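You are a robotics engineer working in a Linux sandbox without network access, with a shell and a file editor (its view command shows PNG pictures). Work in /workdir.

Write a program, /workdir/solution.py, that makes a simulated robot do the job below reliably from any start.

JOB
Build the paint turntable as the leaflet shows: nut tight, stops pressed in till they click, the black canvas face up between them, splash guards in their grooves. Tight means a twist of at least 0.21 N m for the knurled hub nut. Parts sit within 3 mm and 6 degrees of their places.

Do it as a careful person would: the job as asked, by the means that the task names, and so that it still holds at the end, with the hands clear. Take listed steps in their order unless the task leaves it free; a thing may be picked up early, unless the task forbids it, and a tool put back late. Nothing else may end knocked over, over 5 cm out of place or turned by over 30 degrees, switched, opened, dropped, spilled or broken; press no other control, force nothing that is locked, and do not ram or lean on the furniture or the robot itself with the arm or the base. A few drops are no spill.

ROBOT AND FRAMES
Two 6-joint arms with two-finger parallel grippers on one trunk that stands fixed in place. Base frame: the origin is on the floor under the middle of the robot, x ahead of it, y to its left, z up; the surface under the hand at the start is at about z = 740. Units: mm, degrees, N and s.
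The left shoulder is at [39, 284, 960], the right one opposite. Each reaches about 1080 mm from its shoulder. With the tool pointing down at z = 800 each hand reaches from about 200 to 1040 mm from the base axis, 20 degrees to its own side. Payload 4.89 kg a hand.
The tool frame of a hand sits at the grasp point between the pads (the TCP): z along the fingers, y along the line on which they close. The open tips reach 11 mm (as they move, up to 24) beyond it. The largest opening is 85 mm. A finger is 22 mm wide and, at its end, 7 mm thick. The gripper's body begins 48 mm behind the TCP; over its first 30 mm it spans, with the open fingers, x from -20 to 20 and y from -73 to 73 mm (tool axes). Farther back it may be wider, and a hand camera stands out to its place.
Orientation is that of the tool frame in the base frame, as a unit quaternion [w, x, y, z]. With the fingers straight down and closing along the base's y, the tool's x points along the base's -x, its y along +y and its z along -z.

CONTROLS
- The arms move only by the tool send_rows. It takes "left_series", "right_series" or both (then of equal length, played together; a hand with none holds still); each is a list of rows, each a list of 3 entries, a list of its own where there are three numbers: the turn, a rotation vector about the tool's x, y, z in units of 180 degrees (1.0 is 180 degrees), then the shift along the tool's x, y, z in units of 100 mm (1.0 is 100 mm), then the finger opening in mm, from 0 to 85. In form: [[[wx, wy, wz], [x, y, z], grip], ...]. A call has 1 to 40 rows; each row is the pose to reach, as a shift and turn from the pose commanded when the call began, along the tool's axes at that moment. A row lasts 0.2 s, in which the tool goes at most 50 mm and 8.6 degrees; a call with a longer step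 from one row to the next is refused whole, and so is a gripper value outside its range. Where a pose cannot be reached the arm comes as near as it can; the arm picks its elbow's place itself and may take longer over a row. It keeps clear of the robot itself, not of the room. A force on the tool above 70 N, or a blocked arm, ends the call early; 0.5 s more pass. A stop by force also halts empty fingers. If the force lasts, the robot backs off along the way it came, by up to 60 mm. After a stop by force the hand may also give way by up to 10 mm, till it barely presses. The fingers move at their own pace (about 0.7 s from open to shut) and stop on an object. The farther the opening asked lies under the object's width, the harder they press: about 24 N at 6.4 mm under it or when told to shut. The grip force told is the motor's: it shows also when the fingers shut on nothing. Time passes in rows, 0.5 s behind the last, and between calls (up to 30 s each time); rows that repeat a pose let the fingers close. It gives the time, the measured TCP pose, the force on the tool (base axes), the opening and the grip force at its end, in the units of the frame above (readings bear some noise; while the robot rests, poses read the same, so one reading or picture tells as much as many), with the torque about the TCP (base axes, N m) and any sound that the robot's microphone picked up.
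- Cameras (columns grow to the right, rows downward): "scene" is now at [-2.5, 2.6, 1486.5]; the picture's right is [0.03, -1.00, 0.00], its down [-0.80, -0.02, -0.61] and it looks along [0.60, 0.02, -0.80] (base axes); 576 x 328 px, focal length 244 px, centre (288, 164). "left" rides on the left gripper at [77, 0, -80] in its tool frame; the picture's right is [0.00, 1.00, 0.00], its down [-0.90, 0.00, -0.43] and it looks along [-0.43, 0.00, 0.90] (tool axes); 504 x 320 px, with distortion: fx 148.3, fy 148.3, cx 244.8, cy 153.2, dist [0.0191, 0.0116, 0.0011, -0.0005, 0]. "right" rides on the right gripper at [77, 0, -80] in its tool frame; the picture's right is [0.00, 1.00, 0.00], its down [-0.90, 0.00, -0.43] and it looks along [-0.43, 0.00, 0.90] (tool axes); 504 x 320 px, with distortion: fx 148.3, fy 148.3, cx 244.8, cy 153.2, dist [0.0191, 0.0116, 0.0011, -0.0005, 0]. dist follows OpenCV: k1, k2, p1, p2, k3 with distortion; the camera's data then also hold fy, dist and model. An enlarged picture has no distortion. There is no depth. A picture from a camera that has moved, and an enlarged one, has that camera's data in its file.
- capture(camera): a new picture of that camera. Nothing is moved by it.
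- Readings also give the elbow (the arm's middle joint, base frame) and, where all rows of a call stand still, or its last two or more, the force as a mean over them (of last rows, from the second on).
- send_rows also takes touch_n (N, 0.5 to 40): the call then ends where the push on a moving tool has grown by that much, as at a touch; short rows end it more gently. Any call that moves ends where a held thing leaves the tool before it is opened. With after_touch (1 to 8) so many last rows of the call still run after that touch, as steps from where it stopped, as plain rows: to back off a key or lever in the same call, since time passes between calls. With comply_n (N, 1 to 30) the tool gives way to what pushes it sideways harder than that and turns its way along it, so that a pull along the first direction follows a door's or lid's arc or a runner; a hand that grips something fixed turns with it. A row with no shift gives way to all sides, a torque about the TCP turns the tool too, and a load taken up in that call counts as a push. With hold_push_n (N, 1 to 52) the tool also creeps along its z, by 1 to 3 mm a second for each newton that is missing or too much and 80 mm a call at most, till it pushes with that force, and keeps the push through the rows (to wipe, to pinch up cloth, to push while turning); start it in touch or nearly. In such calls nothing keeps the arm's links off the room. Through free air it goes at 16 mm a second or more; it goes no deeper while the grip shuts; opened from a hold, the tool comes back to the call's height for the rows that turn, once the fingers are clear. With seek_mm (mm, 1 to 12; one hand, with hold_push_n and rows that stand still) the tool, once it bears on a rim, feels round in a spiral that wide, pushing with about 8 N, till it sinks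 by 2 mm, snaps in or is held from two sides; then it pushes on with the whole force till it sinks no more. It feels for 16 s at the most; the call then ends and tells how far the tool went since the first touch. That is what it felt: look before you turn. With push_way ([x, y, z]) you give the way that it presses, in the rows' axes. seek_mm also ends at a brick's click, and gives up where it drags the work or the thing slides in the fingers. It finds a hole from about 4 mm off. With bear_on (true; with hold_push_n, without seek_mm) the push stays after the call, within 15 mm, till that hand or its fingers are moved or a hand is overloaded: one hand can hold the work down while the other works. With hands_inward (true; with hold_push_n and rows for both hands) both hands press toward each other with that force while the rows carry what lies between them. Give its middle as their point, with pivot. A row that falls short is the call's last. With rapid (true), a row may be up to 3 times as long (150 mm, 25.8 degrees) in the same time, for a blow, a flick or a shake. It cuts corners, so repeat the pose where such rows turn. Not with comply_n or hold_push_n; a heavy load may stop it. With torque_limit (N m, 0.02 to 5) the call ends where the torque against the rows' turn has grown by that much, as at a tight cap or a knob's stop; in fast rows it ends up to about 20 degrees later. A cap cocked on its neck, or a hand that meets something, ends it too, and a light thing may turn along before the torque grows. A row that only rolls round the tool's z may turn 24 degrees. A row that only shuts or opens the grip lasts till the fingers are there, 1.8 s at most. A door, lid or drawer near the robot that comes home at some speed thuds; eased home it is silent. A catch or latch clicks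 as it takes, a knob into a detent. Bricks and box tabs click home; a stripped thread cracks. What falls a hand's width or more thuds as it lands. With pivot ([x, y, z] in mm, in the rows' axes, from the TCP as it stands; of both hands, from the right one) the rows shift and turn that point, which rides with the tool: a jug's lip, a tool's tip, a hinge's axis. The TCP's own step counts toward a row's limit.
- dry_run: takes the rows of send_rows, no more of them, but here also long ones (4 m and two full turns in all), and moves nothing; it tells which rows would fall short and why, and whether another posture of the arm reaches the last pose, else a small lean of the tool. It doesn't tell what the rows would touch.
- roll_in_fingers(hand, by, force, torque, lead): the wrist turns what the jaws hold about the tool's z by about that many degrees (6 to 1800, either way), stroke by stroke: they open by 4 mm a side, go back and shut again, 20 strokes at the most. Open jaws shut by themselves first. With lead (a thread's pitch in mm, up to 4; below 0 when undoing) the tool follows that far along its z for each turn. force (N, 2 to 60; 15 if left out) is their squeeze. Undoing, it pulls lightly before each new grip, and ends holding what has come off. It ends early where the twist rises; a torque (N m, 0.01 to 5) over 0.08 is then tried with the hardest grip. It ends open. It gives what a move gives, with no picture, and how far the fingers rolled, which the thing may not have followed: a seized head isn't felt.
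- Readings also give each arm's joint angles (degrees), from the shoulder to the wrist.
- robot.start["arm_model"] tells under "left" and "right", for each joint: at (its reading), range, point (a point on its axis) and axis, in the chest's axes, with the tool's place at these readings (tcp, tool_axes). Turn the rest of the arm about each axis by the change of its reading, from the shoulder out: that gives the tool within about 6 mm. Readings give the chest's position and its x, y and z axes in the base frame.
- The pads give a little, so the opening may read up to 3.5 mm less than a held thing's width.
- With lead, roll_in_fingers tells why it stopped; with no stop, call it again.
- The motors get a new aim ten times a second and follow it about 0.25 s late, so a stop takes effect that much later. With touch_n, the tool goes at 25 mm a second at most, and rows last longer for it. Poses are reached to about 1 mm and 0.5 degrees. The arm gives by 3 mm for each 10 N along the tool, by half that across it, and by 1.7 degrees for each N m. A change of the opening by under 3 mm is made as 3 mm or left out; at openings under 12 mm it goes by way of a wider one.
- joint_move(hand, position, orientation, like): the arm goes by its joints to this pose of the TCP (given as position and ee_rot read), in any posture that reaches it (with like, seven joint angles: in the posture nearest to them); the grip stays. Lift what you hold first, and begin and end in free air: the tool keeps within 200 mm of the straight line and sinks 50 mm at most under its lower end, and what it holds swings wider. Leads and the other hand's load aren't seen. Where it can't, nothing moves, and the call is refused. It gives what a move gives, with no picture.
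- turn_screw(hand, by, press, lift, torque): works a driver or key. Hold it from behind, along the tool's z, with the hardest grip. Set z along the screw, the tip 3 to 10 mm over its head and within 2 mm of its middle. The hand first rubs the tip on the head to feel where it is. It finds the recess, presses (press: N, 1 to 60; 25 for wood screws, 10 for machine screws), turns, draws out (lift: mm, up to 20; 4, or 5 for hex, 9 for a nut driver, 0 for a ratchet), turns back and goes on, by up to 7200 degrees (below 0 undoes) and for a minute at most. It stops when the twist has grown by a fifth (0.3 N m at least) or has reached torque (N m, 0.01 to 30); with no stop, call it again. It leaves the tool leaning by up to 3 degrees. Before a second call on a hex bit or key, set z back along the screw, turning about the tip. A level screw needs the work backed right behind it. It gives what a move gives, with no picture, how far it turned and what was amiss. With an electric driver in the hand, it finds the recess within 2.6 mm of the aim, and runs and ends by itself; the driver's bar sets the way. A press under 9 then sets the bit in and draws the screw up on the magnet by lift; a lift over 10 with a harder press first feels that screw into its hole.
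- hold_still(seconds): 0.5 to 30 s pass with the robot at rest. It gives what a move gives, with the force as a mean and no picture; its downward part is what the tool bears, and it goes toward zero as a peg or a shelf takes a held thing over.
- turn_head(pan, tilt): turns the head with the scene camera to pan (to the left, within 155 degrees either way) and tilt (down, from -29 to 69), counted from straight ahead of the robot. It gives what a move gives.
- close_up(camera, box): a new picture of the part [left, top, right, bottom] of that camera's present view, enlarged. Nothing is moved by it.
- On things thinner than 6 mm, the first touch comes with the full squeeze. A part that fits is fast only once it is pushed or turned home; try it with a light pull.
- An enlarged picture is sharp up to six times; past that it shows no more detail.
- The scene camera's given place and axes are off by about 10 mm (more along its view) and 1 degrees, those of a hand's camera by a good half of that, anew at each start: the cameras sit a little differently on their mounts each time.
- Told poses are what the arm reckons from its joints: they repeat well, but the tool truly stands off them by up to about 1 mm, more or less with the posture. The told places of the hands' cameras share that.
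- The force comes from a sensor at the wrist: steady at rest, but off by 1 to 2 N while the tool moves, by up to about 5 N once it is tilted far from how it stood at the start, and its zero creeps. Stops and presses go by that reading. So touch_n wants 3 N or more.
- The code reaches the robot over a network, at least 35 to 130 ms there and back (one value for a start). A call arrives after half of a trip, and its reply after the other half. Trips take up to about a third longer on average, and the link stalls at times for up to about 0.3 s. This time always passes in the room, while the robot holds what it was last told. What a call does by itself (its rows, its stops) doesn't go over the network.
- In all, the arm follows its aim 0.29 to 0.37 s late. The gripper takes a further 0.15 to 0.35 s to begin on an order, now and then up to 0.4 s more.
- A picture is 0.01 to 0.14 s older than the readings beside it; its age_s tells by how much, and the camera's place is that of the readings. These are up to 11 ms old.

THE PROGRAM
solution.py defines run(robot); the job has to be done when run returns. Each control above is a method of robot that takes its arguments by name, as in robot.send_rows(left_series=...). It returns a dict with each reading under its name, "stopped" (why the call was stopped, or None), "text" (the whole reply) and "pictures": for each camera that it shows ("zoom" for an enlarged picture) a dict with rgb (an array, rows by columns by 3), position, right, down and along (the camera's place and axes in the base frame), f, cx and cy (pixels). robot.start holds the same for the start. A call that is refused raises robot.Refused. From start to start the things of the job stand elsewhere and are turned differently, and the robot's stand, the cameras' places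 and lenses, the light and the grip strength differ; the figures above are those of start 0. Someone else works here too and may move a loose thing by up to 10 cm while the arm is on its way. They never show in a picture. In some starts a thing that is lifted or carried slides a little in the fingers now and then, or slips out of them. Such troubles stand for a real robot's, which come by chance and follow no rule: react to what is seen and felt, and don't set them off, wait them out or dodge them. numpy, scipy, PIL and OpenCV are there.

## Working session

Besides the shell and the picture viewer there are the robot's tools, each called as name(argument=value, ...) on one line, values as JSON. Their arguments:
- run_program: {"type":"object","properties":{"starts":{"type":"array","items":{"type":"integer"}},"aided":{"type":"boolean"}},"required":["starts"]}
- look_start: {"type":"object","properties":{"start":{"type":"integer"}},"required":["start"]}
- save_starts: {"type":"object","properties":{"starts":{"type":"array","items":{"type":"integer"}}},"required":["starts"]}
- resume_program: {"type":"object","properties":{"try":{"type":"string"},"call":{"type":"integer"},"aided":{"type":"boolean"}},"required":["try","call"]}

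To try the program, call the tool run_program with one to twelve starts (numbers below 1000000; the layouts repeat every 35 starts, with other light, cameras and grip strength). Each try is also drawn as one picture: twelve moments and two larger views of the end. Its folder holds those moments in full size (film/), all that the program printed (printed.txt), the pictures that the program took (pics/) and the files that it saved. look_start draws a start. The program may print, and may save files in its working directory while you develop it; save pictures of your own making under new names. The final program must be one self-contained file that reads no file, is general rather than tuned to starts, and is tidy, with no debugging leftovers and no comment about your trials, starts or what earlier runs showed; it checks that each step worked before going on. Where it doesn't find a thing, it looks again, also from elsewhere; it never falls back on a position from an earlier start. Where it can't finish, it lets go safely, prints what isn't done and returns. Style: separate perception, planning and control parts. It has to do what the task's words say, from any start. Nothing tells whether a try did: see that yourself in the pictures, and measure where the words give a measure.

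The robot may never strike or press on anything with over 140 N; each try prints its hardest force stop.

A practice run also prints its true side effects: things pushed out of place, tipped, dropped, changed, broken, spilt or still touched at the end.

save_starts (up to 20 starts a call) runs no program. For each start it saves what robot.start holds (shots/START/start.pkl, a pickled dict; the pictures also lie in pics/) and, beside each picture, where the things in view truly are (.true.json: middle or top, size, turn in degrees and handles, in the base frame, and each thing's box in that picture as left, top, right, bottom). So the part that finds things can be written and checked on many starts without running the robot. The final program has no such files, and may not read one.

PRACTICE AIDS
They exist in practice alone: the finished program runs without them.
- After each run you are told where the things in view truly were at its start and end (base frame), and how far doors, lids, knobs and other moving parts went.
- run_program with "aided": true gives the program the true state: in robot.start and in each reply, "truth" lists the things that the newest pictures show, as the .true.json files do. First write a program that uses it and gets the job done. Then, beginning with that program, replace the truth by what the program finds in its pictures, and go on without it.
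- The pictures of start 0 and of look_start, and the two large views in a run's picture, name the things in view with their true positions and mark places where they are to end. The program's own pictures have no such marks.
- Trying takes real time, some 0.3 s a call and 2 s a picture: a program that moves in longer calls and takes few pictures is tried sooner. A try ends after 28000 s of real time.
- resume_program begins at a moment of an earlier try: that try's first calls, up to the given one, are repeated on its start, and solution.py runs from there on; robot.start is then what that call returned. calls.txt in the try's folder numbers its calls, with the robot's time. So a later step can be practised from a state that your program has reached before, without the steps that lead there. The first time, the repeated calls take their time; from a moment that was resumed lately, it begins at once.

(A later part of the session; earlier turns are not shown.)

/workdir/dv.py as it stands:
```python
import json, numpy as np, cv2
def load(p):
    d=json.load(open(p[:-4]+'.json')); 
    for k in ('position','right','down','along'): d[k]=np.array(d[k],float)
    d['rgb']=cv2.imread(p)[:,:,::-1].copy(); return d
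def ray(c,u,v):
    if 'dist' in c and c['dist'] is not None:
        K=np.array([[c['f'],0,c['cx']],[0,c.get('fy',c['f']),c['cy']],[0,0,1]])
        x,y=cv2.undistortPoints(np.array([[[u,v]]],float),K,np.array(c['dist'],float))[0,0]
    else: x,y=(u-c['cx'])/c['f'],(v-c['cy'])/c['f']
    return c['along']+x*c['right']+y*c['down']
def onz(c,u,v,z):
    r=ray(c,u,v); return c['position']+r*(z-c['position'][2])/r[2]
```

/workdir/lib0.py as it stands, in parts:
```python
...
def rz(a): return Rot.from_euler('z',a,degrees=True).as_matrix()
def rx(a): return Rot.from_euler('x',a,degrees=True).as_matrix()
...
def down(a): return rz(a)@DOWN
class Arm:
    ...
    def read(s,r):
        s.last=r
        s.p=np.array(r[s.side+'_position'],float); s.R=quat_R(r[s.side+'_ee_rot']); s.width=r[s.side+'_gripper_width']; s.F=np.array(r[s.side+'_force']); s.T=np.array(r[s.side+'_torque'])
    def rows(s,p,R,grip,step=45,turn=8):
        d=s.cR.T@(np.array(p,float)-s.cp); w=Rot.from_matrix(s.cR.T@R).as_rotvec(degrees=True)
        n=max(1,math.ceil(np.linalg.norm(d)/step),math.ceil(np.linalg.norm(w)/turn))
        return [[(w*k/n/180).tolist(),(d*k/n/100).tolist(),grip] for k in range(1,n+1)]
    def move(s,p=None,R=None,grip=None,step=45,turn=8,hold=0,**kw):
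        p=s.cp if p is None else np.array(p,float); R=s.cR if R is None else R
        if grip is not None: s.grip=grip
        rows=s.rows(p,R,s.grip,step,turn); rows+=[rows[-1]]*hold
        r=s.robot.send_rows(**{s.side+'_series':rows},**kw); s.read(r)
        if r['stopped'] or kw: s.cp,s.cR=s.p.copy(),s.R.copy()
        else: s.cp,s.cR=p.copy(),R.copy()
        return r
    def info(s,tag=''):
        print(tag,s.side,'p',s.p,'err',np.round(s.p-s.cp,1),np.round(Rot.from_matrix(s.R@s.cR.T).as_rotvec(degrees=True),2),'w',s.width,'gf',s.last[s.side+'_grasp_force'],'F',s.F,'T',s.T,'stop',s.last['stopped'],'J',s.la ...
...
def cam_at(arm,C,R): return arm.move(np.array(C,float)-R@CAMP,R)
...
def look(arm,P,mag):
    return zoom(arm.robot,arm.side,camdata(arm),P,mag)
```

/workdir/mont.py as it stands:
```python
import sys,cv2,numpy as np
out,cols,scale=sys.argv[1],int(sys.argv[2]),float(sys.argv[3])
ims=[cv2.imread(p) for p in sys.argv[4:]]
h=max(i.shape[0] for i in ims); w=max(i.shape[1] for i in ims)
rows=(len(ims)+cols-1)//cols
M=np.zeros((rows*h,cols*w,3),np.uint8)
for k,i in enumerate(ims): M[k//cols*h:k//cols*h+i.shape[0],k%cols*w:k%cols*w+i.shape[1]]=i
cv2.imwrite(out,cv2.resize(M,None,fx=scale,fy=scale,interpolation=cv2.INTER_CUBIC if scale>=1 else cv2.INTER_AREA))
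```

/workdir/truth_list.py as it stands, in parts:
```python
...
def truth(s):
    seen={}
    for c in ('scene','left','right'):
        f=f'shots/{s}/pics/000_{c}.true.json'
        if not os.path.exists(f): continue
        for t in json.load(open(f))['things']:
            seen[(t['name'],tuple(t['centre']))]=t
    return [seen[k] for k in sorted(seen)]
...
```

View /workdir/v/a.png

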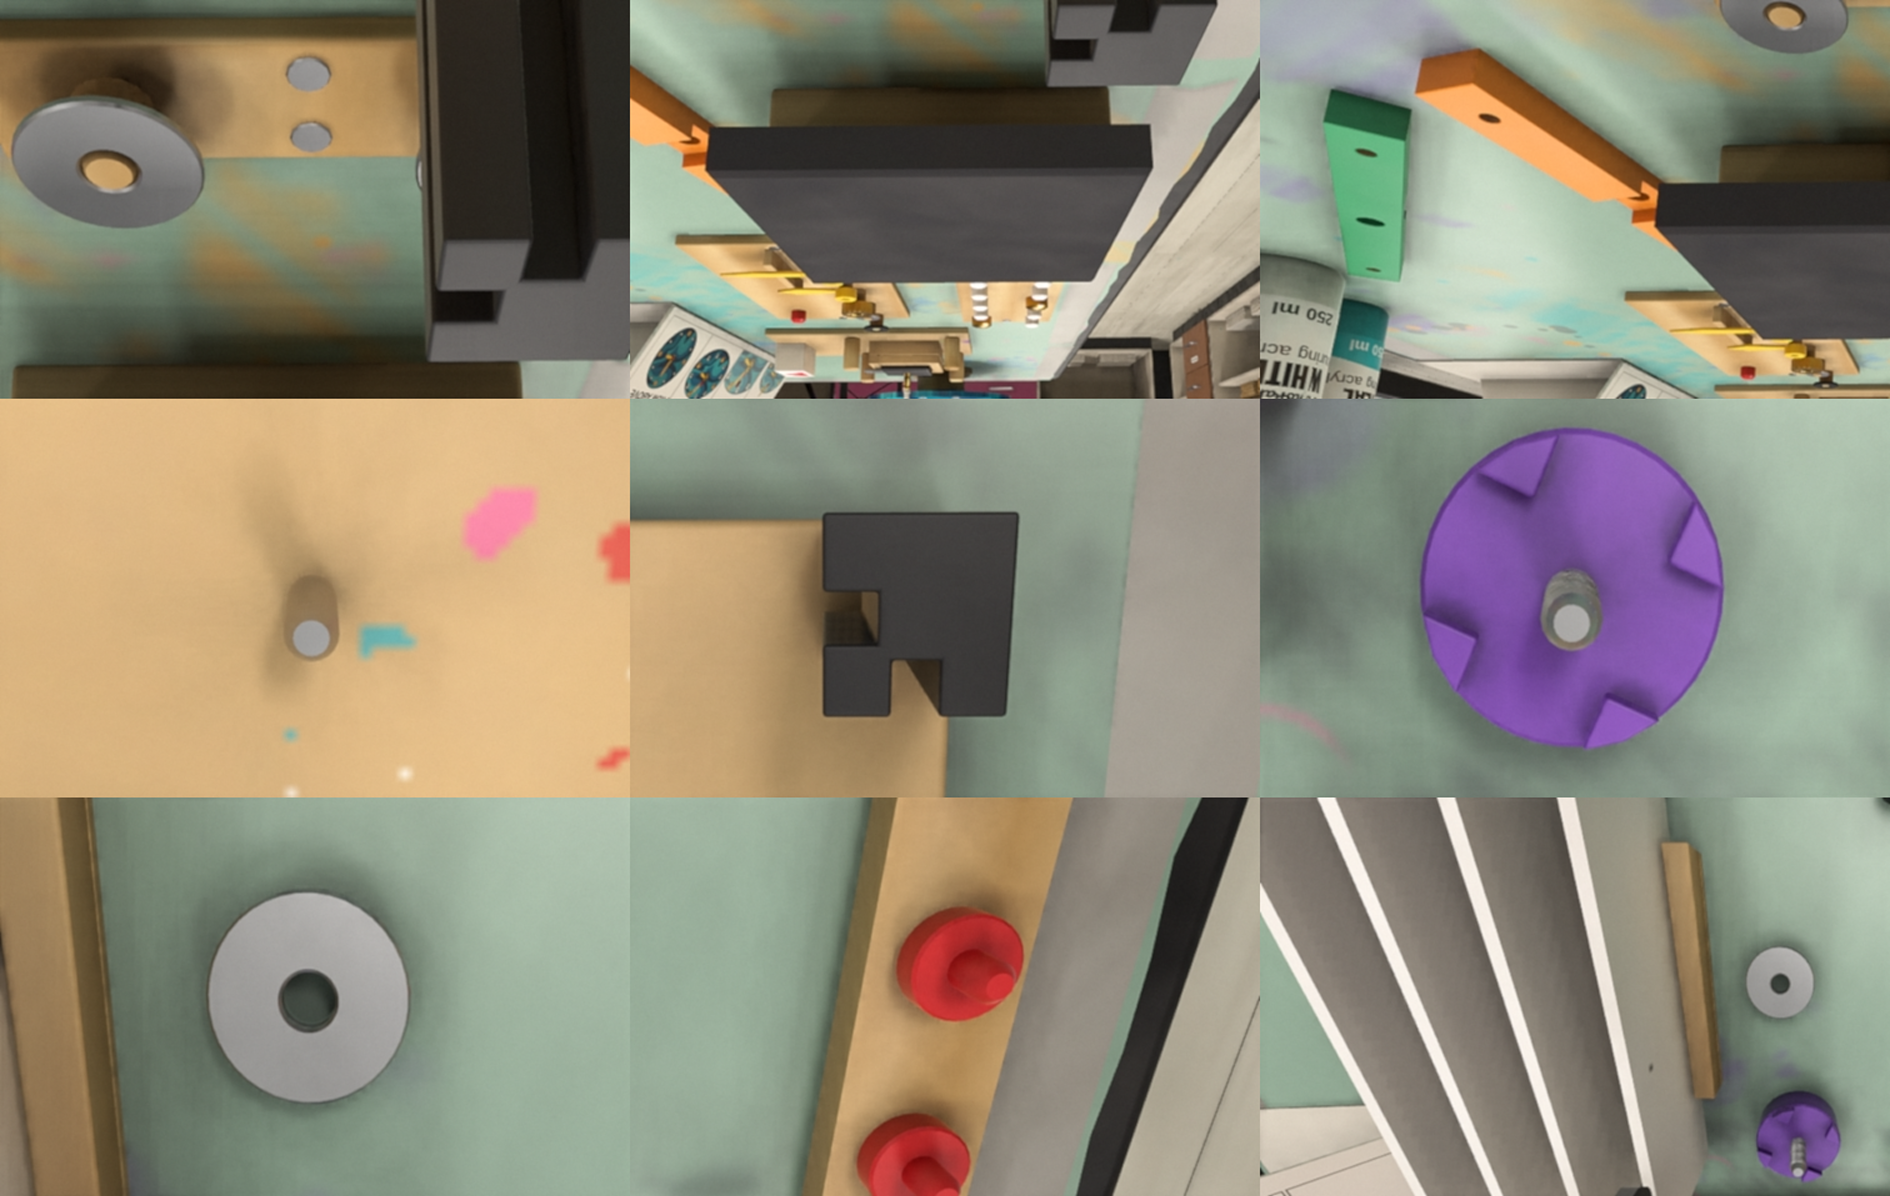

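View /workdir/v/b.png

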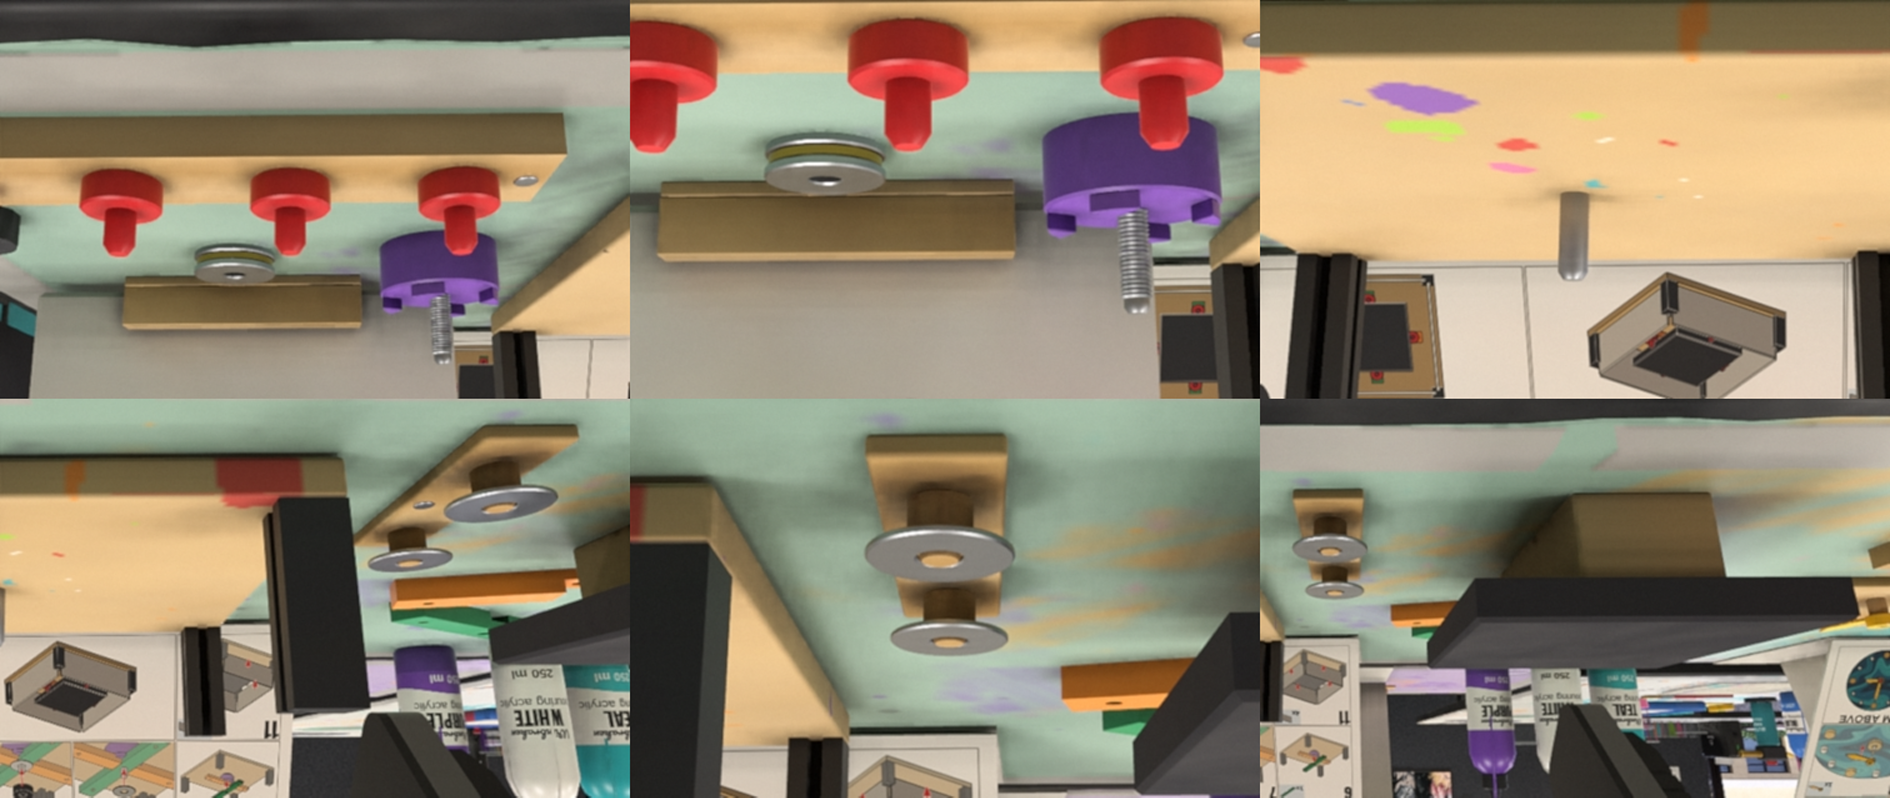

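```bash
cd /workdir; cat > meas.py <<'E'
from dv import *
from scipy.optimize import least_squares
from scipy.spatial.transform import Rotation as Rot
ids=[3,4,5,8,10,12,14,15,16,19,20,22,23,25,26]
C=[load('runs/006_start2/pics/%03d_zoom.png'%i) for i in ids]
def px(sheet,x,y):
    x/=1.25;y/=1.25; k=int(y//320)*3+int(x//504)+(9 if sheet else 0); return k,x%504-0.4,y%320-0.4
def cam(k,p):
    c=dict(C[k]); M=np.array([c['right'],c['down'],c['along']]).T
    c['position']=c['position']+M@p[:3]; M=M@Rot.from_rotvec(p[3:6],degrees=True).as_matrix()
    c['right'],c['down'],c['along']=M.T; return c
def pr(c,P):
    d=np.array(P,float)-c['position']; z=d@c['along']; return np.array([c['cx']+c['f']*(d@c['right'])/z, c['cy']+c['f']*(d@c['down'])/z])
obs=[(px(0,108,169),[841,-1,760]),(px(0,308,999),[360,-46,751]),(px(0,1570,622),[459,-36,797]),(px(0,999,985),[392,85,778]),
(px(0,1018,513),[655-134.5,-60+134.5,827]),(px(0,706,169),[900,-55,798]),(px(0,1152,167),[900,95,798]),(px(0,811,281),[1050,-55,798]),(px(0,1090,281),[1050,95,798]),
(px(1,941,559),[841,71,760]),(px(1,949,641),[841,-1,760]),(px(1,908,145),[392,85,778]),(px(1,1163,144),[446,85,778]),(px(1,826,179),[360,-46,751]),(px(1,1136,310),[459,-36,797]),(px(1,1858,617),[1050,95,798]),(px(1,1472,620),[900,95,798]),(px(0,1780,983),[360,-46,751])]
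def res(p): return np.concatenate([pr(cam(k,p),P)-[u,v] for (k,u,v),P in obs])
s=least_squares(res,np.zeros(6),loss='soft_l1'); p=s.x; print(p.round(2), res(p).round(1))
def Z(sh,x,y,z):
    k,u,v=px(sh,x,y); return onz(cam(k,p),u,v,z).round(1)
def Y(sh,x,y,Yv):
    k,u,v=px(sh,x,y); c=cam(k,p); r=ray(c,u,v); return (c['position']+r*(Yv-c['position'][1])/r[1]).round(1)
print('post',[Z(0,*q,827)-[655,-60,0] for q in ((1018,513),(823,513),(823,591),(880,591),(879,645),(823,645),(823,716),(890,716),(891,659),(942,659),(941,716),(1006,716))])
print('plate', Y(1,343,458,74.5),Y(1,346,497,74.5),Y(1,369,708,74.5))
print('spindle',Y(1,1574,192,-55),Y(1,1574,279,-63),Y(1,1559,250,-60),Y(1,1589,250,-60), [Z(0,*q,786) for q in ((293,638),(329,638),(284,630),(338,630),(311,638))])
print('hub',Y(1,1130,113,-8),Y(1,1130,186,-8),Y(1,1115,207,-8),Y(1,1136,210,-31),Y(1,1136,310,-36),Y(1,1120,280,-36),Y(1,1151,280,-36))
print('lugs',[Z(0,*q,767)-[459,-36,0] for q in ((1533,495),(1673,560),(1606,700),(1475,637),(1481,474),(1558,437),(1553,622),(1588,622),(1422,590),(1723,590))])
print('stop',Y(1,908,20,98),Y(1,908,57,98),Y(1,885,110,85),Y(1,931,110,85),Y(1,895,146,85),Y(1,921,146,85),Y(1,908,130,90))
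print('strip',Y(1,563,114,101),Y(1,566,153,101), Z(1,563,114,740),Z(1,566,153,754),Z(1,530,201,754))
print('bearing',[Z(0,*q,751) for q in ((208,997),(410,997),(279,999),(339,999))])
print('washer',[Z(1,*q,760) for q in ((865,555),(1015,555),(916,559),(965,559),(921,560),(960,560))])
print('block',Z(1,1575,492,740),Z(1,1710,492,740),Z(0,772,89,740),Z(0,1108,88,740))
print('rack',Z(1,661,182,740),Z(1,1014,180,740),Y(1,657,255,-91),Y(1,1015,255,-91))
print('arm holes',Z(0,1490,118,754),Z(0,1479,118,754),Z(0,1501,118,754),Z(0,1366,153,754),Z(0,1371,222,754),Z(0,1374,270,754),Z(0,1355,153,754),Z(0,1378,153,754),Z(0,1356,222,754),Z(0,1386,222,754))
E
python3 meas.py
```

```text
[ 0.93 -1.11 -0.46 -0.13 -0.25  0.65] [ 0.3 -1.2  3.3  0.7  3.1 -0.6  0.1 -2.5 -1.  -0.6 -0.   3.6  1.6  0.8
  1.4 -0.5  4.3 -3.3 -2.8  0.6 -0.6 -0.5 -1.2  2.6 -1.7  0.6 -0.2  0.2
 -0.1 -0.6 -2.6  0.2  2.4  1.4  1.2  1.8]
post [array([-134.4,  134.6,  827. ]), array([-134.6,  110.7,  827. ]), array([-125.8,  110.6,  827. ]), array([-125.8,  117.8,  827. ]), array([-119.3,  117.8,  827. ]), array([-119.4,  110.6,  827. ]), array([-110.6,  110.5,  827. ]), array([-110.5,  119.4,  827. ]), array([-117.6,  119.4,  827. ]), array([-117.6,  126. ,  827. ]), array([-110.4,  126.1,  827. ]), array([-110.4,  134.7,  827. ])]
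plate [790.1  74.5 743.2] [789.7  74.5 757.3] [789.9  74.5 827.7]
spindle [655.  -55.  758.3] [654.6 -63.  786.7] [649.7 -60.  777.2] [659.9 -60.  777.4] [array([655.7, -63.7, 786. ]), array([655.8, -57.3, 786. ]), array([654.3, -65.3, 786. ]), array([654.3, -55.7, 786. ]), array([655.8, -60.5, 786. ])]
hub [455.8  -8.  741.4] [454.6  -8.  764.1] [449.8  -8.  770.4] [459.9 -31.  766.3] [459.  -36.  797.2] [454.5 -36.  787.7] [464.3 -36.  787.8]
lugs [array([-17.1,  -7.1, 767. ]), array([ -6.1,  17.9, 767. ]), array([ 18.9,   5.9, 767. ]), array([  7.1, -18.4, 767. ]), array([-20.6, -16.1, 767. ]), array([-26.3,  -2.5, 767. ]), array([  4.5,  -3.9, 767. ]), array([  4.6,   2.6, 767. ]), array([ -1.3, -27.7, 767. ]), array([ -0.9,  27.2, 767. ])]
stop [392.9  98.  754.2] [392.9  98.  762.3] [387.4  85.  769.4] [397.3  85.  769.6] [389.6  85.  777.5] [395.1  85.  777.5] [392.5  90.  775.5]
strip [477.9 101.  738.7] [477.6 101.  751.8] [476.9 103.6 740. ] [475.7 106.2 754. ] [476.4  64.4 754. ]
bearing [array([359.3, -66.4, 751. ]), array([359.6, -26.8, 751. ]), array([359.8, -52.5, 751. ]), array([359.9, -40.7, 751. ])]
washer [array([824.9,  74.9, 760. ]), array([858.6,  73.6, 760. ]), array([836.1,  71.7, 760. ]), array([847.3,  71.3, 760. ]), array([837.2,  71. , 760. ]), array([846.1,  70.6, 760. ])]
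block [948.4  89.  740. ] [1007.8   87.2  740. ] [949.7 -51.  740. ] [952.5  90.3 740. ]
rack [293.5 -89.8 740. ] [425.5 -94.1 740. ] [293.1 -91.  767.4] [424.9 -91.  769.2]
arm holes [ 902.2 -117.9  754. ] [ 902.1 -121.7  754. ] [ 902.2 -114.   754. ] [ 926.3 -179.8  754. ] [ 993.  -227.8  754. ] [1060.5 -276.7  754. ] [ 926.2 -184.   754. ] [ 926.4 -175.3  754. ] [ 992.8 -234.7  754. ] [ 993.2 -220.9  754. ]
```

```bash
cd /workdir; cat lib0.py > solution.py; cat >> solution.py <<'E'
def run(robot):
    L,Rr=Arm(robot,'left'),Arm(robot,'right')
    L.move([600,250,1100],down(0))
    # right hand looks toward +y, horizontally
    Rr.move([450,-300,1200])
    R=rx(64.5)@down(90)
    cam_at(Rr,[600,-250,1200],R); Rr.info(); L.info()
    look(Rr,[600,250,1230],2)
    L.move(R=down(90)); L.info()
    look(Rr,[600,250,1150],5)
    for g in (56,20,0):
        L.move(grip=g,hold=5); L.info()
        look(Rr,[600,250,1150],5)
    L.move(R=down(0),grip=85); L.info()
    look(Rr,[600,250,1170],4)
    r=robot.dry_run(left_series=L.rows([1025,0,790],down(0),85,step=500)); print(r['text']); print(r.keys())
    L.move([500,100,1150],rx(-35)@down(-90)); 
    Rr.move([300,-500,1250],down(0))
    look(L,[700,-400,900],1.5)
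    look(L,[1100,-400,850],3)
E
```

```text
(no output)
```

run_program(starts=[0])

```text
start 0: the program ran to its end; ended at 28 s after 19 calls; force stops 0; side effects: none; picture: runs/007_start0/film.png
truly, at the start (base frame, mm): turntable base middle [713.0, 12.0, 783.0], turned -93.0 degrees; wide washer middle [891.0, 71.0, 759.0], turned 180.0 degrees; wide washer middle [891.0, -1.0, 759.0], turned 180.0 degrees; thrust bearing middle [408.0, -18.0, 745.0], turned -27.0 degrees; turntable hub middle [505.0, -17.0, 768.0], turned -53.0 degrees; orange cross arm middle [1055.0, -126.0, 747.0], turned 167.0 degrees; green cross arm middle [961.0, -212.0, 747.0], turned -174.0 degrees; black primed canvas middle [1025.0, 20.0, 789.0], turned 180.0 degrees; splash guard middle [410.0, -103.0, 793.0], turned 180.0 degrees; splash guard middle [410.0, -138.0, 793.0], turned 180.0 degrees; splash guard middle [410.0, -173.0, 793.0], turned 180.0 degrees; splash guard middle [410.0, -208.0, 793.0], turned 180.0 degrees; knurled hub nut middle [324.0, -12.0, 747.0], turned -167.0 degrees; canvas stop middle [496.0, 85.0, 761.0], turned 180.0 degrees; canvas stop middle [442.0, 85.0, 761.0], turned 180.0 degrees; canvas stop middle [388.0, 85.0, 761.0], turned 180.0 degrees
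truly, at the end (base frame, mm): turntable base middle [713.0, 12.0, 783.0], turned -93.0 degrees; wide washer middle [891.0, 71.0, 759.0], turned 180.0 degrees; wide washer middle [891.0, -1.0, 759.0], turned 180.0 degrees; thrust bearing middle [408.0, -18.0, 745.0], turned -27.0 degrees; turntable hub middle [505.0, -17.0, 768.0], turned -53.0 degrees; orange cross arm middle [1055.0, -126.0, 747.0], turned 167.0 degrees; green cross arm middle [961.0, -212.0, 747.0], turned -174.0 degrees; black primed canvas middle [1025.0, 20.0, 789.0], turned 180.0 degrees; splash guard middle [410.0, -103.0, 793.0], turned 180.0 degrees; splash guard middle [410.0, -138.0, 793.0], turned 180.0 degrees; splash guard middle [410.0, -173.0, 793.0], turned 180.0 degrees; splash guard middle [410.0, -208.0, 793.0], turned 180.0 degrees; knurled hub nut middle [324.0, -12.0, 747.0], turned -167.0 degrees; canvas stop middle [496.0, 85.0, 761.0], turned 180.0 degrees; canvas stop middle [442.0, 85.0, 761.0], turned 180.0 degrees; canvas stop middle [388.0, 85.0, 761.0], turned 180.0 degrees
 right p [ 599.7 -144.7 1235.6] err [-0.3 -0.1  0.5] [ 0.25 -0.07 -0.04] w 85.0 gf 0.1 F [-0.2  2.4 -1.1] T [ 0.06 -0.03  0.04] stop None J [-8.3, 5.1, 0.0, 87.1, 75.4, 26.5, -108.8] t 6.4
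 left p [ 599.6  250.7 1099.9] err [-0.4  0.7 -0.1] [-0.11  0.   -0.11] w 85.0 gf 0.0 F [-0.6 -0.1 -0.2] T [ 0.  -0.1  0. ] stop None J [3.7, 8.0, 0.0, 87.6, 95.7, 89.9, 3.6] t 1.4
 left p [ 599.6  250.6 1099.9] err [-0.4  0.6 -0.1] [0.   0.16 0.  ] w 85.0 gf 0.1 F [ 0.2 -0.3 -0.6] T [0.04 0.03 0.  ] stop None J [3.7, 8.1, 0.0, 87.6, 95.6, 90.0, 93.7] t 9.7
 left p [ 599.6  250.6 1099.9] err [-0.4  0.6 -0.1] [0.   0.16 0.  ] w 56.3 gf 0.1 F [ 0.  -0.4 -0.6] T [0.05 0.   0.  ] stop None J [3.7, 8.1, 0.0, 87.6, 95.6, 90.0, 93.7] t 12.0
 left p [ 599.6  250.6 1099.9] err [-0.4  0.6 -0.1] [0.   0.16 0.  ] w 20.3 gf 0.0 F [ 0.2 -0.4 -0.7] T [0.06 0.04 0.  ] stop None J [3.7, 8.1, 0.0, 87.6, 95.6, 90.0, 93.7] t 14.6
 left p [ 599.6  250.6 1099.9] err [-0.4  0.6 -0.1] [0.   0.16 0.  ] w 0.0 gf 17.8 F [ 0.2 -0.2 -0.7] T [ 0.03  0.03 -0.01] stop None J [3.7, 8.1, 0.0, 87.6, 95.6, 90.0, 93.7] t 17.6
 left p [ 599.5  250.5 1099.9] err [-0.5  0.5 -0.1] [0. 0. 0.] w 85.0 gf 0.0 F [ 0.2  0.6 -0.7] T [-0.08  0.01  0.  ] stop None J [3.8, 8.0, 0.0, 87.7, 95.7, 90.0, 3.8] t 20.8
left hand would fall short: row 2 (row 2: joint 3 at its end (1 is at the shoulder); short by 166.0 mm and 0.0 degrees; no clear posture reaches the last pose from here)
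dict_keys(['stopped', 'text', 'left hand would fall short', 'pictures'])
```

```bash
cd /workdir; d=$(ls -d runs/* | tail -1); ls $d/pics/*zoom.png; python3 mont.py v/a.png 3 1.25 $(ls $d/pics/*zoom.png | head -9)
```

```text
runs/007_start0/pics/005_zoom.png
runs/007_start0/pics/007_zoom.png
runs/007_start0/pics/010_zoom.png
runs/007_start0/pics/012_zoom.png
runs/007_start0/pics/015_zoom.png
runs/007_start0/pics/017_zoom.png
runs/007_start0/pics/022_zoom.png
runs/007_start0/pics/023_zoom.png
```

View /workdir/v/a.png

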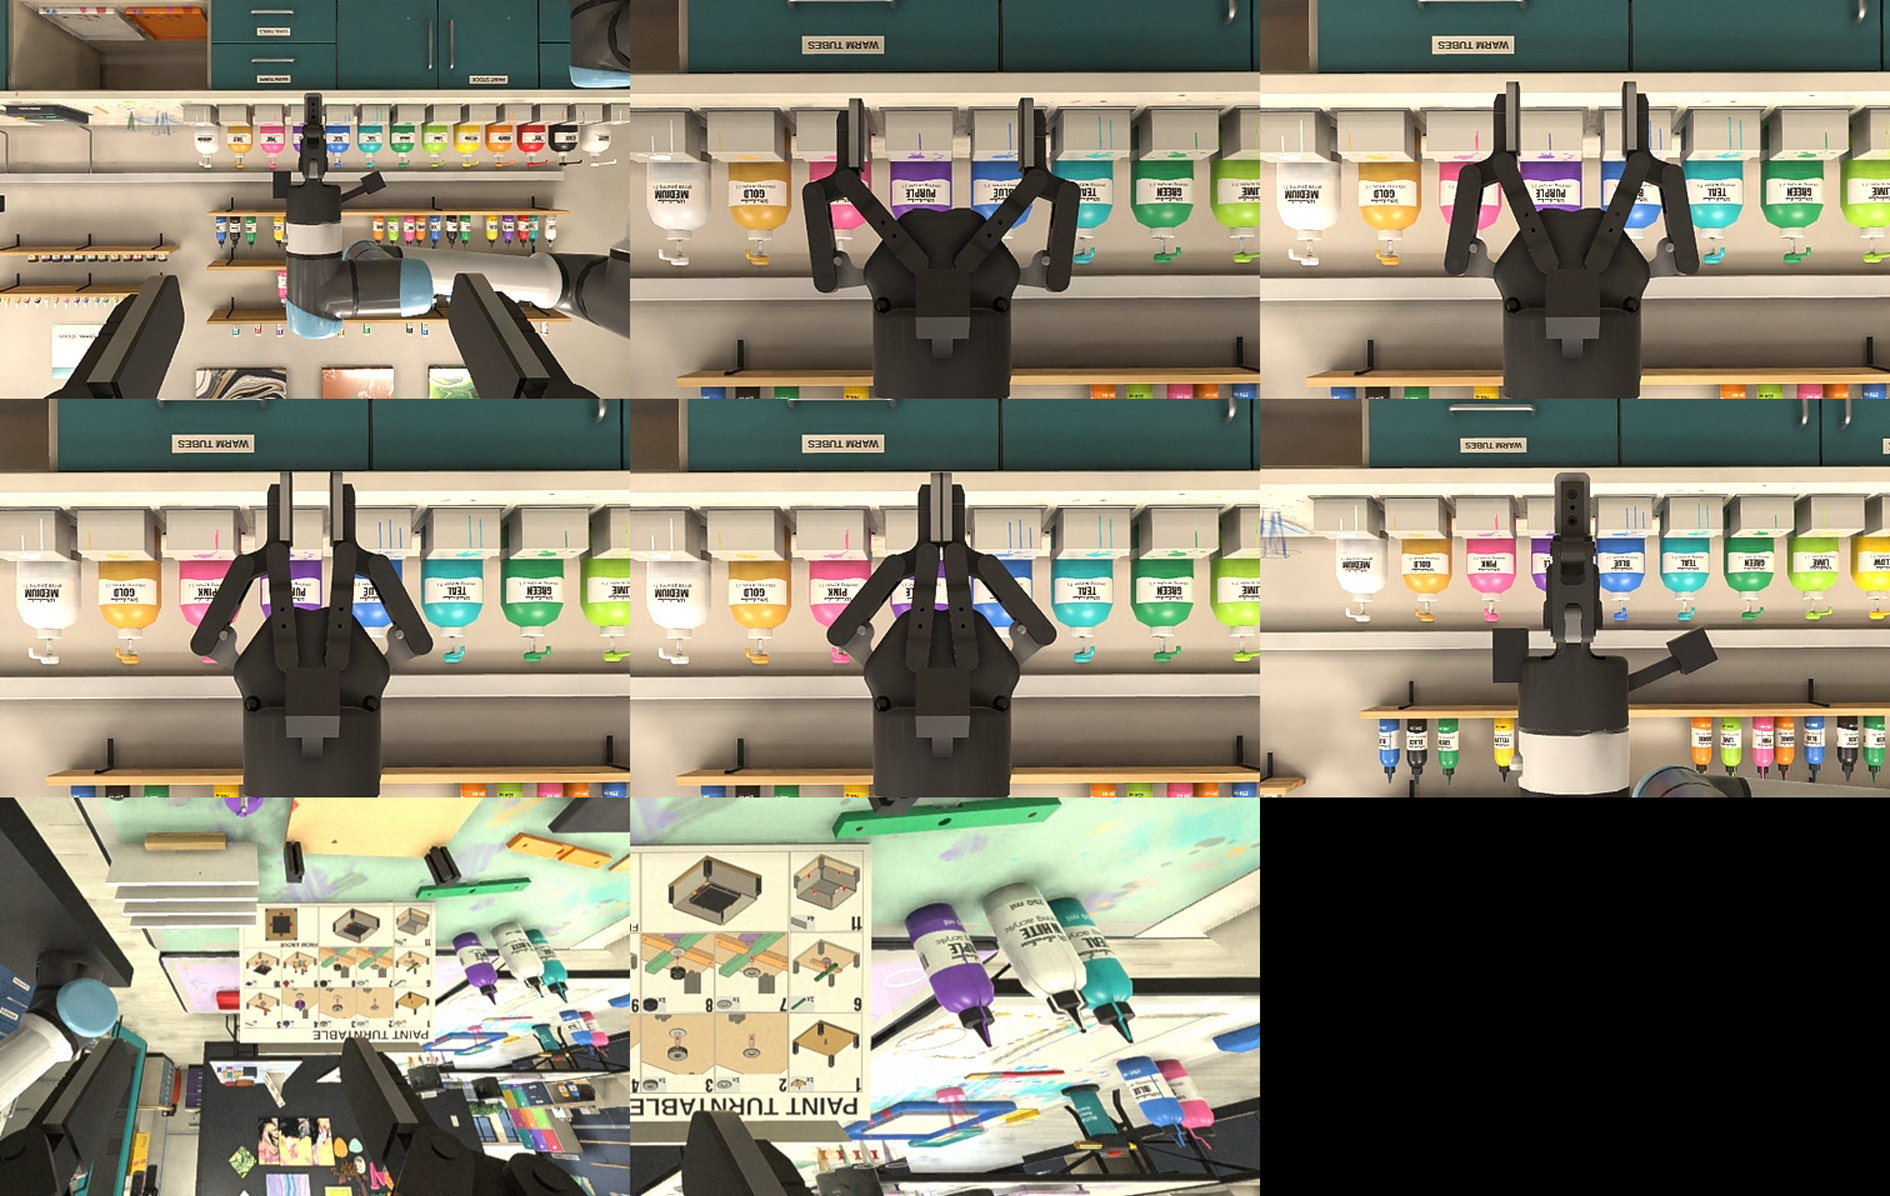

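```bash
cd /workdir; cat >> dv.py <<'E'
def tri(obs):
    A=np.zeros((3,3)); b=np.zeros(3)
    for c,u,v in obs:
        r=ray(c,u,v); r/=np.linalg.norm(r); M=np.eye(3)-np.outer(r,r); A+=M; b+=M@c['position']
    return np.linalg.solve(A,b)
def project(c,P):
    P=np.asarray(P,float); d=P-c['position']; z=d@c['along']; x=(d@c['right'])/z; y=(d@c['down'])/z
    if c.get('dist') is not None:
        k1,k2,p1,p2,k3=c['dist']; r2=x*x+y*y; g=1+k1*r2+k2*r2*r2
        x,y=x*g+2*p1*x*y+p2*(r2+2*x*x), y*g+p1*(r2+2*y*y)+2*p2*x*y
    return c['cx']+c['f']*x, c['cy']+c['f']*y
def ortho(c,z,x0,x1,y0,y1,s):
    X,Y=np.meshgrid(np.arange(x1,x0,-s),np.arange(y1,y0,-s),indexing='ij')
    u,v=project(c,np.stack([X,Y,np.full_like(X,z,dtype=float)],-1))
    return cv2.remap(c['rgb'],u.astype('f4'),v.astype('f4'),cv2.INTER_CUBIC)
E
python3 - <<'E'
from dv import *
import pickle,os
from truth_list import truth
a=load('runs/007_start0/pics/022_zoom.png'); b=load('runs/007_start0/pics/023_zoom.png')
z6=load('runs/004_start0/pics/006_zoom.png'); z8=load('runs/004_start0/pics/008_zoom.png'); s=load('runs/003_start0/pics/001_zoom.png'); z12=load('runs/004_start0/pics/012_zoom.png')
f=lambda x,y,ox:((x-ox)/1.25,(y-798)/1.25)
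print('top far',tri([(a,*f(434,1042,0)),(z6,367,282)]))
print('top near',tri([(a,*f(240,1042,0)),(z8,1079-1008,288),(s,417,190)]))
print('bot far',tri([(a,*f(437,903,0)),(z12,433,2),(s,158,115)]))
for p in ((930,905),(1010,885),(1075,897)): print('bottle foot',onz(b,*f(*p,630),740))
print(tri([(b,*f(990,1045,630)),(load('runs/003_start0/pics/002_zoom.png'),537,3)]),tri([(b,*f(1085,1032,630)),(load('runs/003_start0/pics/002_zoom.png'),506,-15)]))
ims=[]
for st in sorted(int(x) for x in os.listdir('shots')):
    d=pickle.load(open(f'shots/{st}/start.pkl','rb')); c=d['pictures']['scene']
    cv=[t for t in truth(st) if 'canvas' in t['name'] and 'black' in t['name']][0]['centre']; ox,oy=cv[0]-1025,cv[1]-20
    im=ortho(c,740,200+ox,1400+ox,-550+oy,250+oy,4.)[:,:,::-1].copy(); cv2.putText(im,str(st),(5,290),0,0.6,(0,0,255),2); ims.append(im)
ims+= [ims[0]*0]*2
cv2.imwrite('v/a.png',np.vstack([np.hstack(ims[i:i+7]) for i in range(0,21,7)]))
E
```

```text
top far [ 912.41277598 -390.43013972 1005.12665313]
top near [ 493.49382134 -416.32516738 1005.47175486]
bot far [ 933.19086547 -267.96123438  735.90259989]
bottle foot [1059.49986689 -357.45350769  740.        ]
bottle foot [1128.46324349 -317.80287938  740.        ]
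bottle foot [1227.74927235 -340.67281406  740.        ]
[1113.53606233 -422.54801616  902.56636811] [1196.72469998 -389.793416    895.59627912]
```

View /workdir/v/a.png

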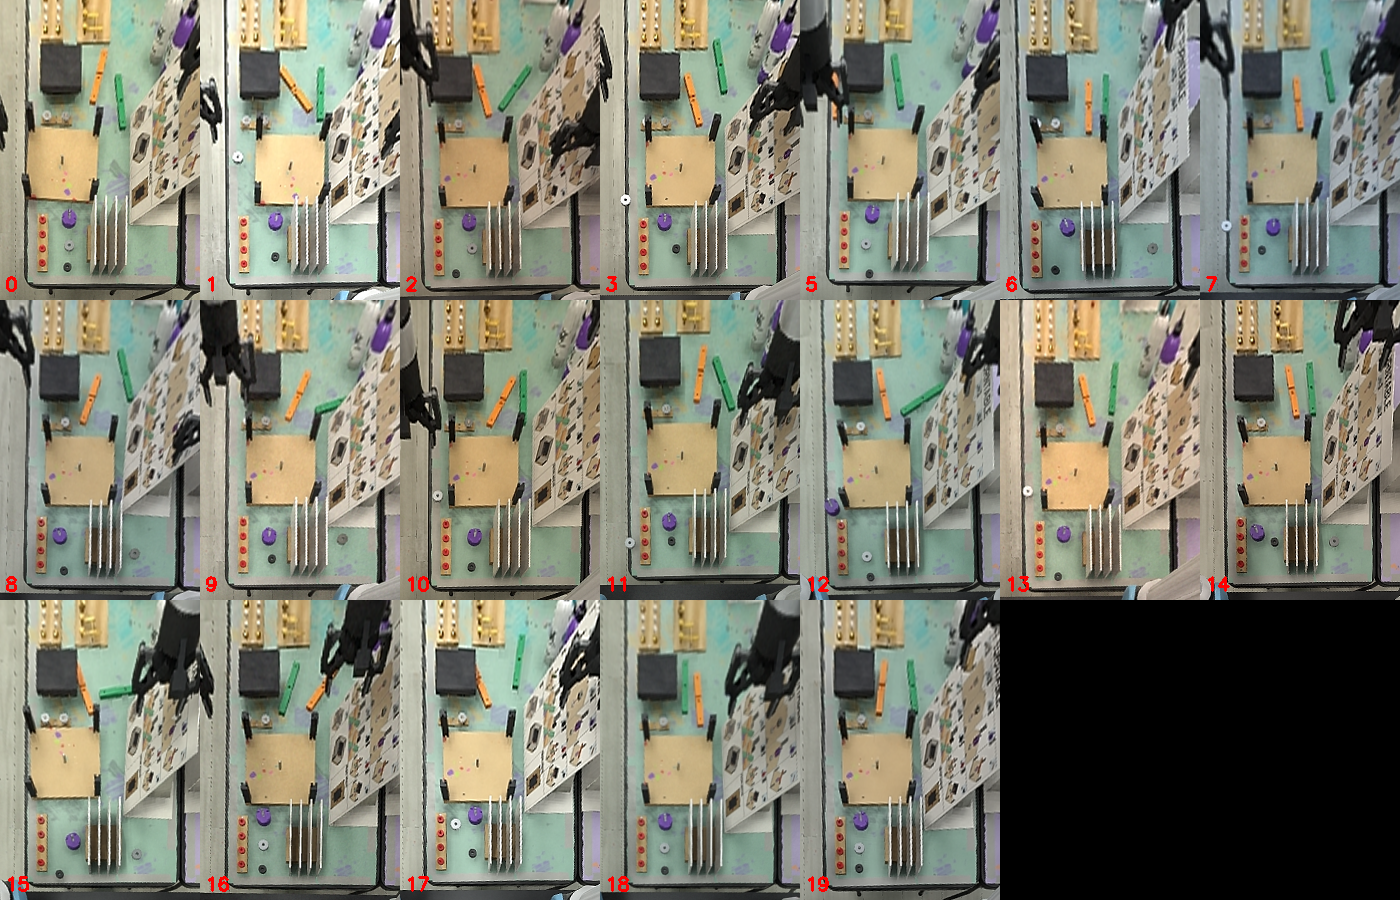

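```bash
cd /workdir; cat lib0.py > solution.py; cat >> solution.py <<'E'
def run(robot):
    L,Rr=Arm(robot,'left'),Arm(robot,'right')
    def sh(t,r=None): print(t,L.p,np.round(L.p-L.cp,1),np.round(Rot.from_matrix(L.R@L.cR.T).as_rotvec(degrees=True),2),'w',L.width,'F',L.F,L.last['time_s'],L.last['stopped'])
    Rr.move([400,-420,1200])
    L.move([600,-60,900],down(0),grip=20); sh('a')
    L.read(robot.hold_still(seconds=1)); sh('still')
    for k in range(4): L.move(L.cp+[0.25,0,0]); sh('+x')
    for k in range(4): L.move(L.cp+[-0.25,0.25,0]); sh('-x+y')
    for k in range(3): L.move(L.cp+[0,-0.25,0.25],rz(0.2)@L.cR); sh('-y+z')
    L.move([600,-60,950]); sh('up'); L.move([600,-60,900]); sh('dn')
    L.move([600,-60,800]); sh('dn')
    for g in (20,56,80):
        L.move([600,-60,790],down(0),grip=g,hold=3); sh('pre')
        c=L.cp.copy()
        r=L.move([600,-60,760],step=2,touch_n=4); sh('touch %d'%g)
        if g==20: print('\n'.join(l for l in r['text'].split('\n') if not l.startswith(('right','chest','head'))))
        L.read(robot.hold_still(seconds=1)); sh('still')
        L.move(L.cp+[0,0,10]); sh('up10')
    L.move([600,-60,790],down(0),grip=20,hold=3); sh('pre')
    r=L.move(hold=10,hold_push_n=10); sh('push'); print('\n'.join(l for l in r['text'].split('\n') if not l.startswith(('right','chest','head'))))
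    L.move(L.cp+[0,0,10]); sh('up10')
    r=L.move(hold=10,hold_push_n=10,seek_mm=2); sh('seek'); print('\n'.join(l for l in r['text'].split('\n') if not l.startswith(('right','chest','head'))))
    L.move(L.cp+[0,0,10]); sh('up10')
E
```

```text
(no output)
```

run_program(starts=[2], aided=true)

```text
start 2: the program ran to its end; ended at 60 s after 34 calls; force stops 0; side effects: none; picture: runs/008_start2/film.png
truly, at the start (base frame, mm): turntable base middle [655.0, -60.0, 783.0], turned 180.0 degrees; wide washer middle [841.0, 71.0, 759.0], turned 180.0 degrees; wide washer middle [841.0, -1.0, 759.0], turned 180.0 degrees; thrust bearing middle [360.0, -46.0, 745.0], turned 95.0 degrees; turntable hub middle [459.0, -36.0, 768.0], turned 66.0 degrees; orange cross arm middle [981.0, -98.0, 747.0], turned -166.0 degrees; green cross arm middle [992.0, -226.0, 747.0], turned 144.0 degrees; black primed canvas middle [975.0, 20.0, 789.0], turned 180.0 degrees; splash guard middle [360.0, -103.0, 793.0], turned 180.0 degrees; splash guard middle [360.0, -138.0, 793.0], turned 180.0 degrees; splash guard middle [360.0, -173.0, 793.0], turned 180.0 degrees; splash guard middle [360.0, -208.0, 793.0], turned 180.0 degrees; knurled hub nut middle [261.0, 19.0, 747.0], turned 2.0 degrees; canvas stop middle [446.0, 85.0, 761.0], turned 180.0 degrees; canvas stop middle [392.0, 85.0, 761.0], turned 180.0 degrees; canvas stop middle [338.0, 85.0, 761.0], turned 180.0 degrees
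truly, at the end (base frame, mm): turntable base middle [655.0, -60.0, 783.0], turned 180.0 degrees; wide washer middle [841.0, 71.0, 759.0], turned 180.0 degrees; wide washer middle [841.0, -1.0, 759.0], turned 180.0 degrees; thrust bearing middle [360.0, -46.0, 745.0], turned 95.0 degrees; turntable hub middle [459.0, -36.0, 768.0], turned 66.0 degrees; orange cross arm middle [981.0, -98.0, 747.0], turned -166.0 degrees; green cross arm middle [992.0, -226.0, 747.0], turned 144.0 degrees; black primed canvas middle [975.0, 20.0, 789.0], turned 180.0 degrees; splash guard middle [360.0, -103.0, 793.0], turned 180.0 degrees; splash guard middle [360.0, -138.0, 793.0], turned 180.0 degrees; splash guard middle [360.0, -173.0, 793.0], turned 180.0 degrees; splash guard middle [360.0, -208.0, 793.0], turned 180.0 degrees; knurled hub nut middle [261.0, 19.0, 747.0], turned 2.0 degrees; canvas stop middle [446.0, 85.0, 761.0], turned 180.0 degrees; canvas stop middle [392.0, 85.0, 761.0], turned 180.0 degrees; canvas stop middle [338.0, 85.0, 761.0], turned 180.0 degrees
81.8] [0.1 0.  0. ] [ 0.   -0.11  0.  ] w 20.1 F [-0.2  0.   0.5] 22.4 None
up10 [600.  -59.3 791.1] [-0.3  0.3 -0.7] [0. 0. 0.] w 20.1 F [ 0.4  0.2 -0.3] 23.2 None
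pre [600.  -59.5 790.2] [0.  0.5 0.2] [0. 0. 0.] w 55.9 F [ 0.  -0.3 -0.1] 24.6 None
touch 56 [599.8 -60.5 777.3] [0. 0. 0.] [0. 0. 0.] w 55.9 F [-0.4  0.   1.2] 26.9 stopped in row 9 (left hand): the force on the tool changed by as much as was asked; the commanded pose now lies on the row's line, as far along as the tool got
still [599.8 -60.5 777.3] [0. 0. 0.] [0. 0. 0.] w 55.9 F [0.1 0.  0.5] 28.5 None
up10 [599.7 -60.4 787.4] [-0.1  0.1  0.1] [-0.11 -0.11  0.  ] w 55.9 F [ 0.3  0.3 -0.3] 29.3 None
pre [599.6 -59.2 789.5] [-0.4  0.8 -0.5] [-0.11 -0.11  0.  ] w 80.1 F [ 0.3 -0.1 -0.5] 30.7 None
touch 80 [599.9 -59.9 770.3] [0. 0. 0.] [0. 0. 0.] w 80.1 F [-0.2  0.   1.5] 33.7 stopped in row 12 (left hand): the force on the tool changed by as much as was asked; the commanded pose now lies on the row's line, as far along as the tool got
still [599.9 -59.8 770.4] [0.  0.1 0.1] [0. 0. 0.] w 80.1 F [ 0.1 -0.1  1. ] 35.3 None
up10 [599.6 -59.7 780.6] [-0.3  0.2  0.3] [-0.11 -0.   -0.  ] w 80.1 F [ 0.2  0.  -0.6] 36.1 None
pre [599.5 -59.6 790.3] [-0.5  0.4  0.3] [-0.11  0.34  0.  ] w 19.6 F [ 0.   0.1 -0.5] 38.1 None
push [599.8 -60.  781.5] [0. 0. 0.] [0. 0. 0.] w 20.1 F [-3.   2.4 11.4] 40.9 None
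time_s: 40.9
left_position: [599.8, -60.0, 781.5]
left_ee_rot: [0.0, -0.001, 1.0, 0.0]
left_force: [-3.0, 2.4, 11.4]
left_mean force: [-2.36, 1.73, 8.53]
left_torque: [0.09, 0.04, 0.04]
left_gripper_width: 20.1
left_grasp_force: 0.6
left_joint angles: [30.9, 44.7, 0.0, 82.8, 127.5, 90.0, 31.1]
left_elbow: [313.0, 260.0, 1261.9]
left joints allow a turn about the tool's z of: [200.0, -140.0]
up10 [600.1 -60.1 786.5] [ 0.3 -0.1 -5. ] [-0.11  0.11 -0.  ] w 19.6 F [-0.1  0.  -0.5] 41.7 None
seek [601.2 -60.5 781.5] [0. 0. 0.] [0. 0. 0.] w 20.1 F [-1.5  3.3  9. ] 59.2 None
time_s: 59.2
left_position: [601.2, -60.5, 781.5]
left_ee_rot: [0.001, 0.003, 1.0, 0.0]
left_force: [-1.5, 3.3, 9.0]
left_mean force: [-0.55, 0.07, 7.84]
left_torque: [0.01, 0.0, 0.05]
left_gripper_width: 20.1
left_grasp_force: 0.9
left_joint angles: [30.9, 44.8, 0.0, 82.5, 127.4, 90.0, 30.5]
left_elbow: [313.0, 260.0, 1260.9]
left joints allow a turn about the tool's z of: [200.0, -140.0]
the left tool went since the first touch: [1.2, -0.4, 0.0]
up10 [601. -61. 788.] [-0.2 -0.5 -3.5] [-0.   -0.    0.34] w 19.6 F [-0.2  0.2 -0.7] 60.0 None
```

```bash
cd /workdir; d=$(ls -d runs/* | tail -1); cat $d/printed.txt | head -0
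```

```text
(no output)
```

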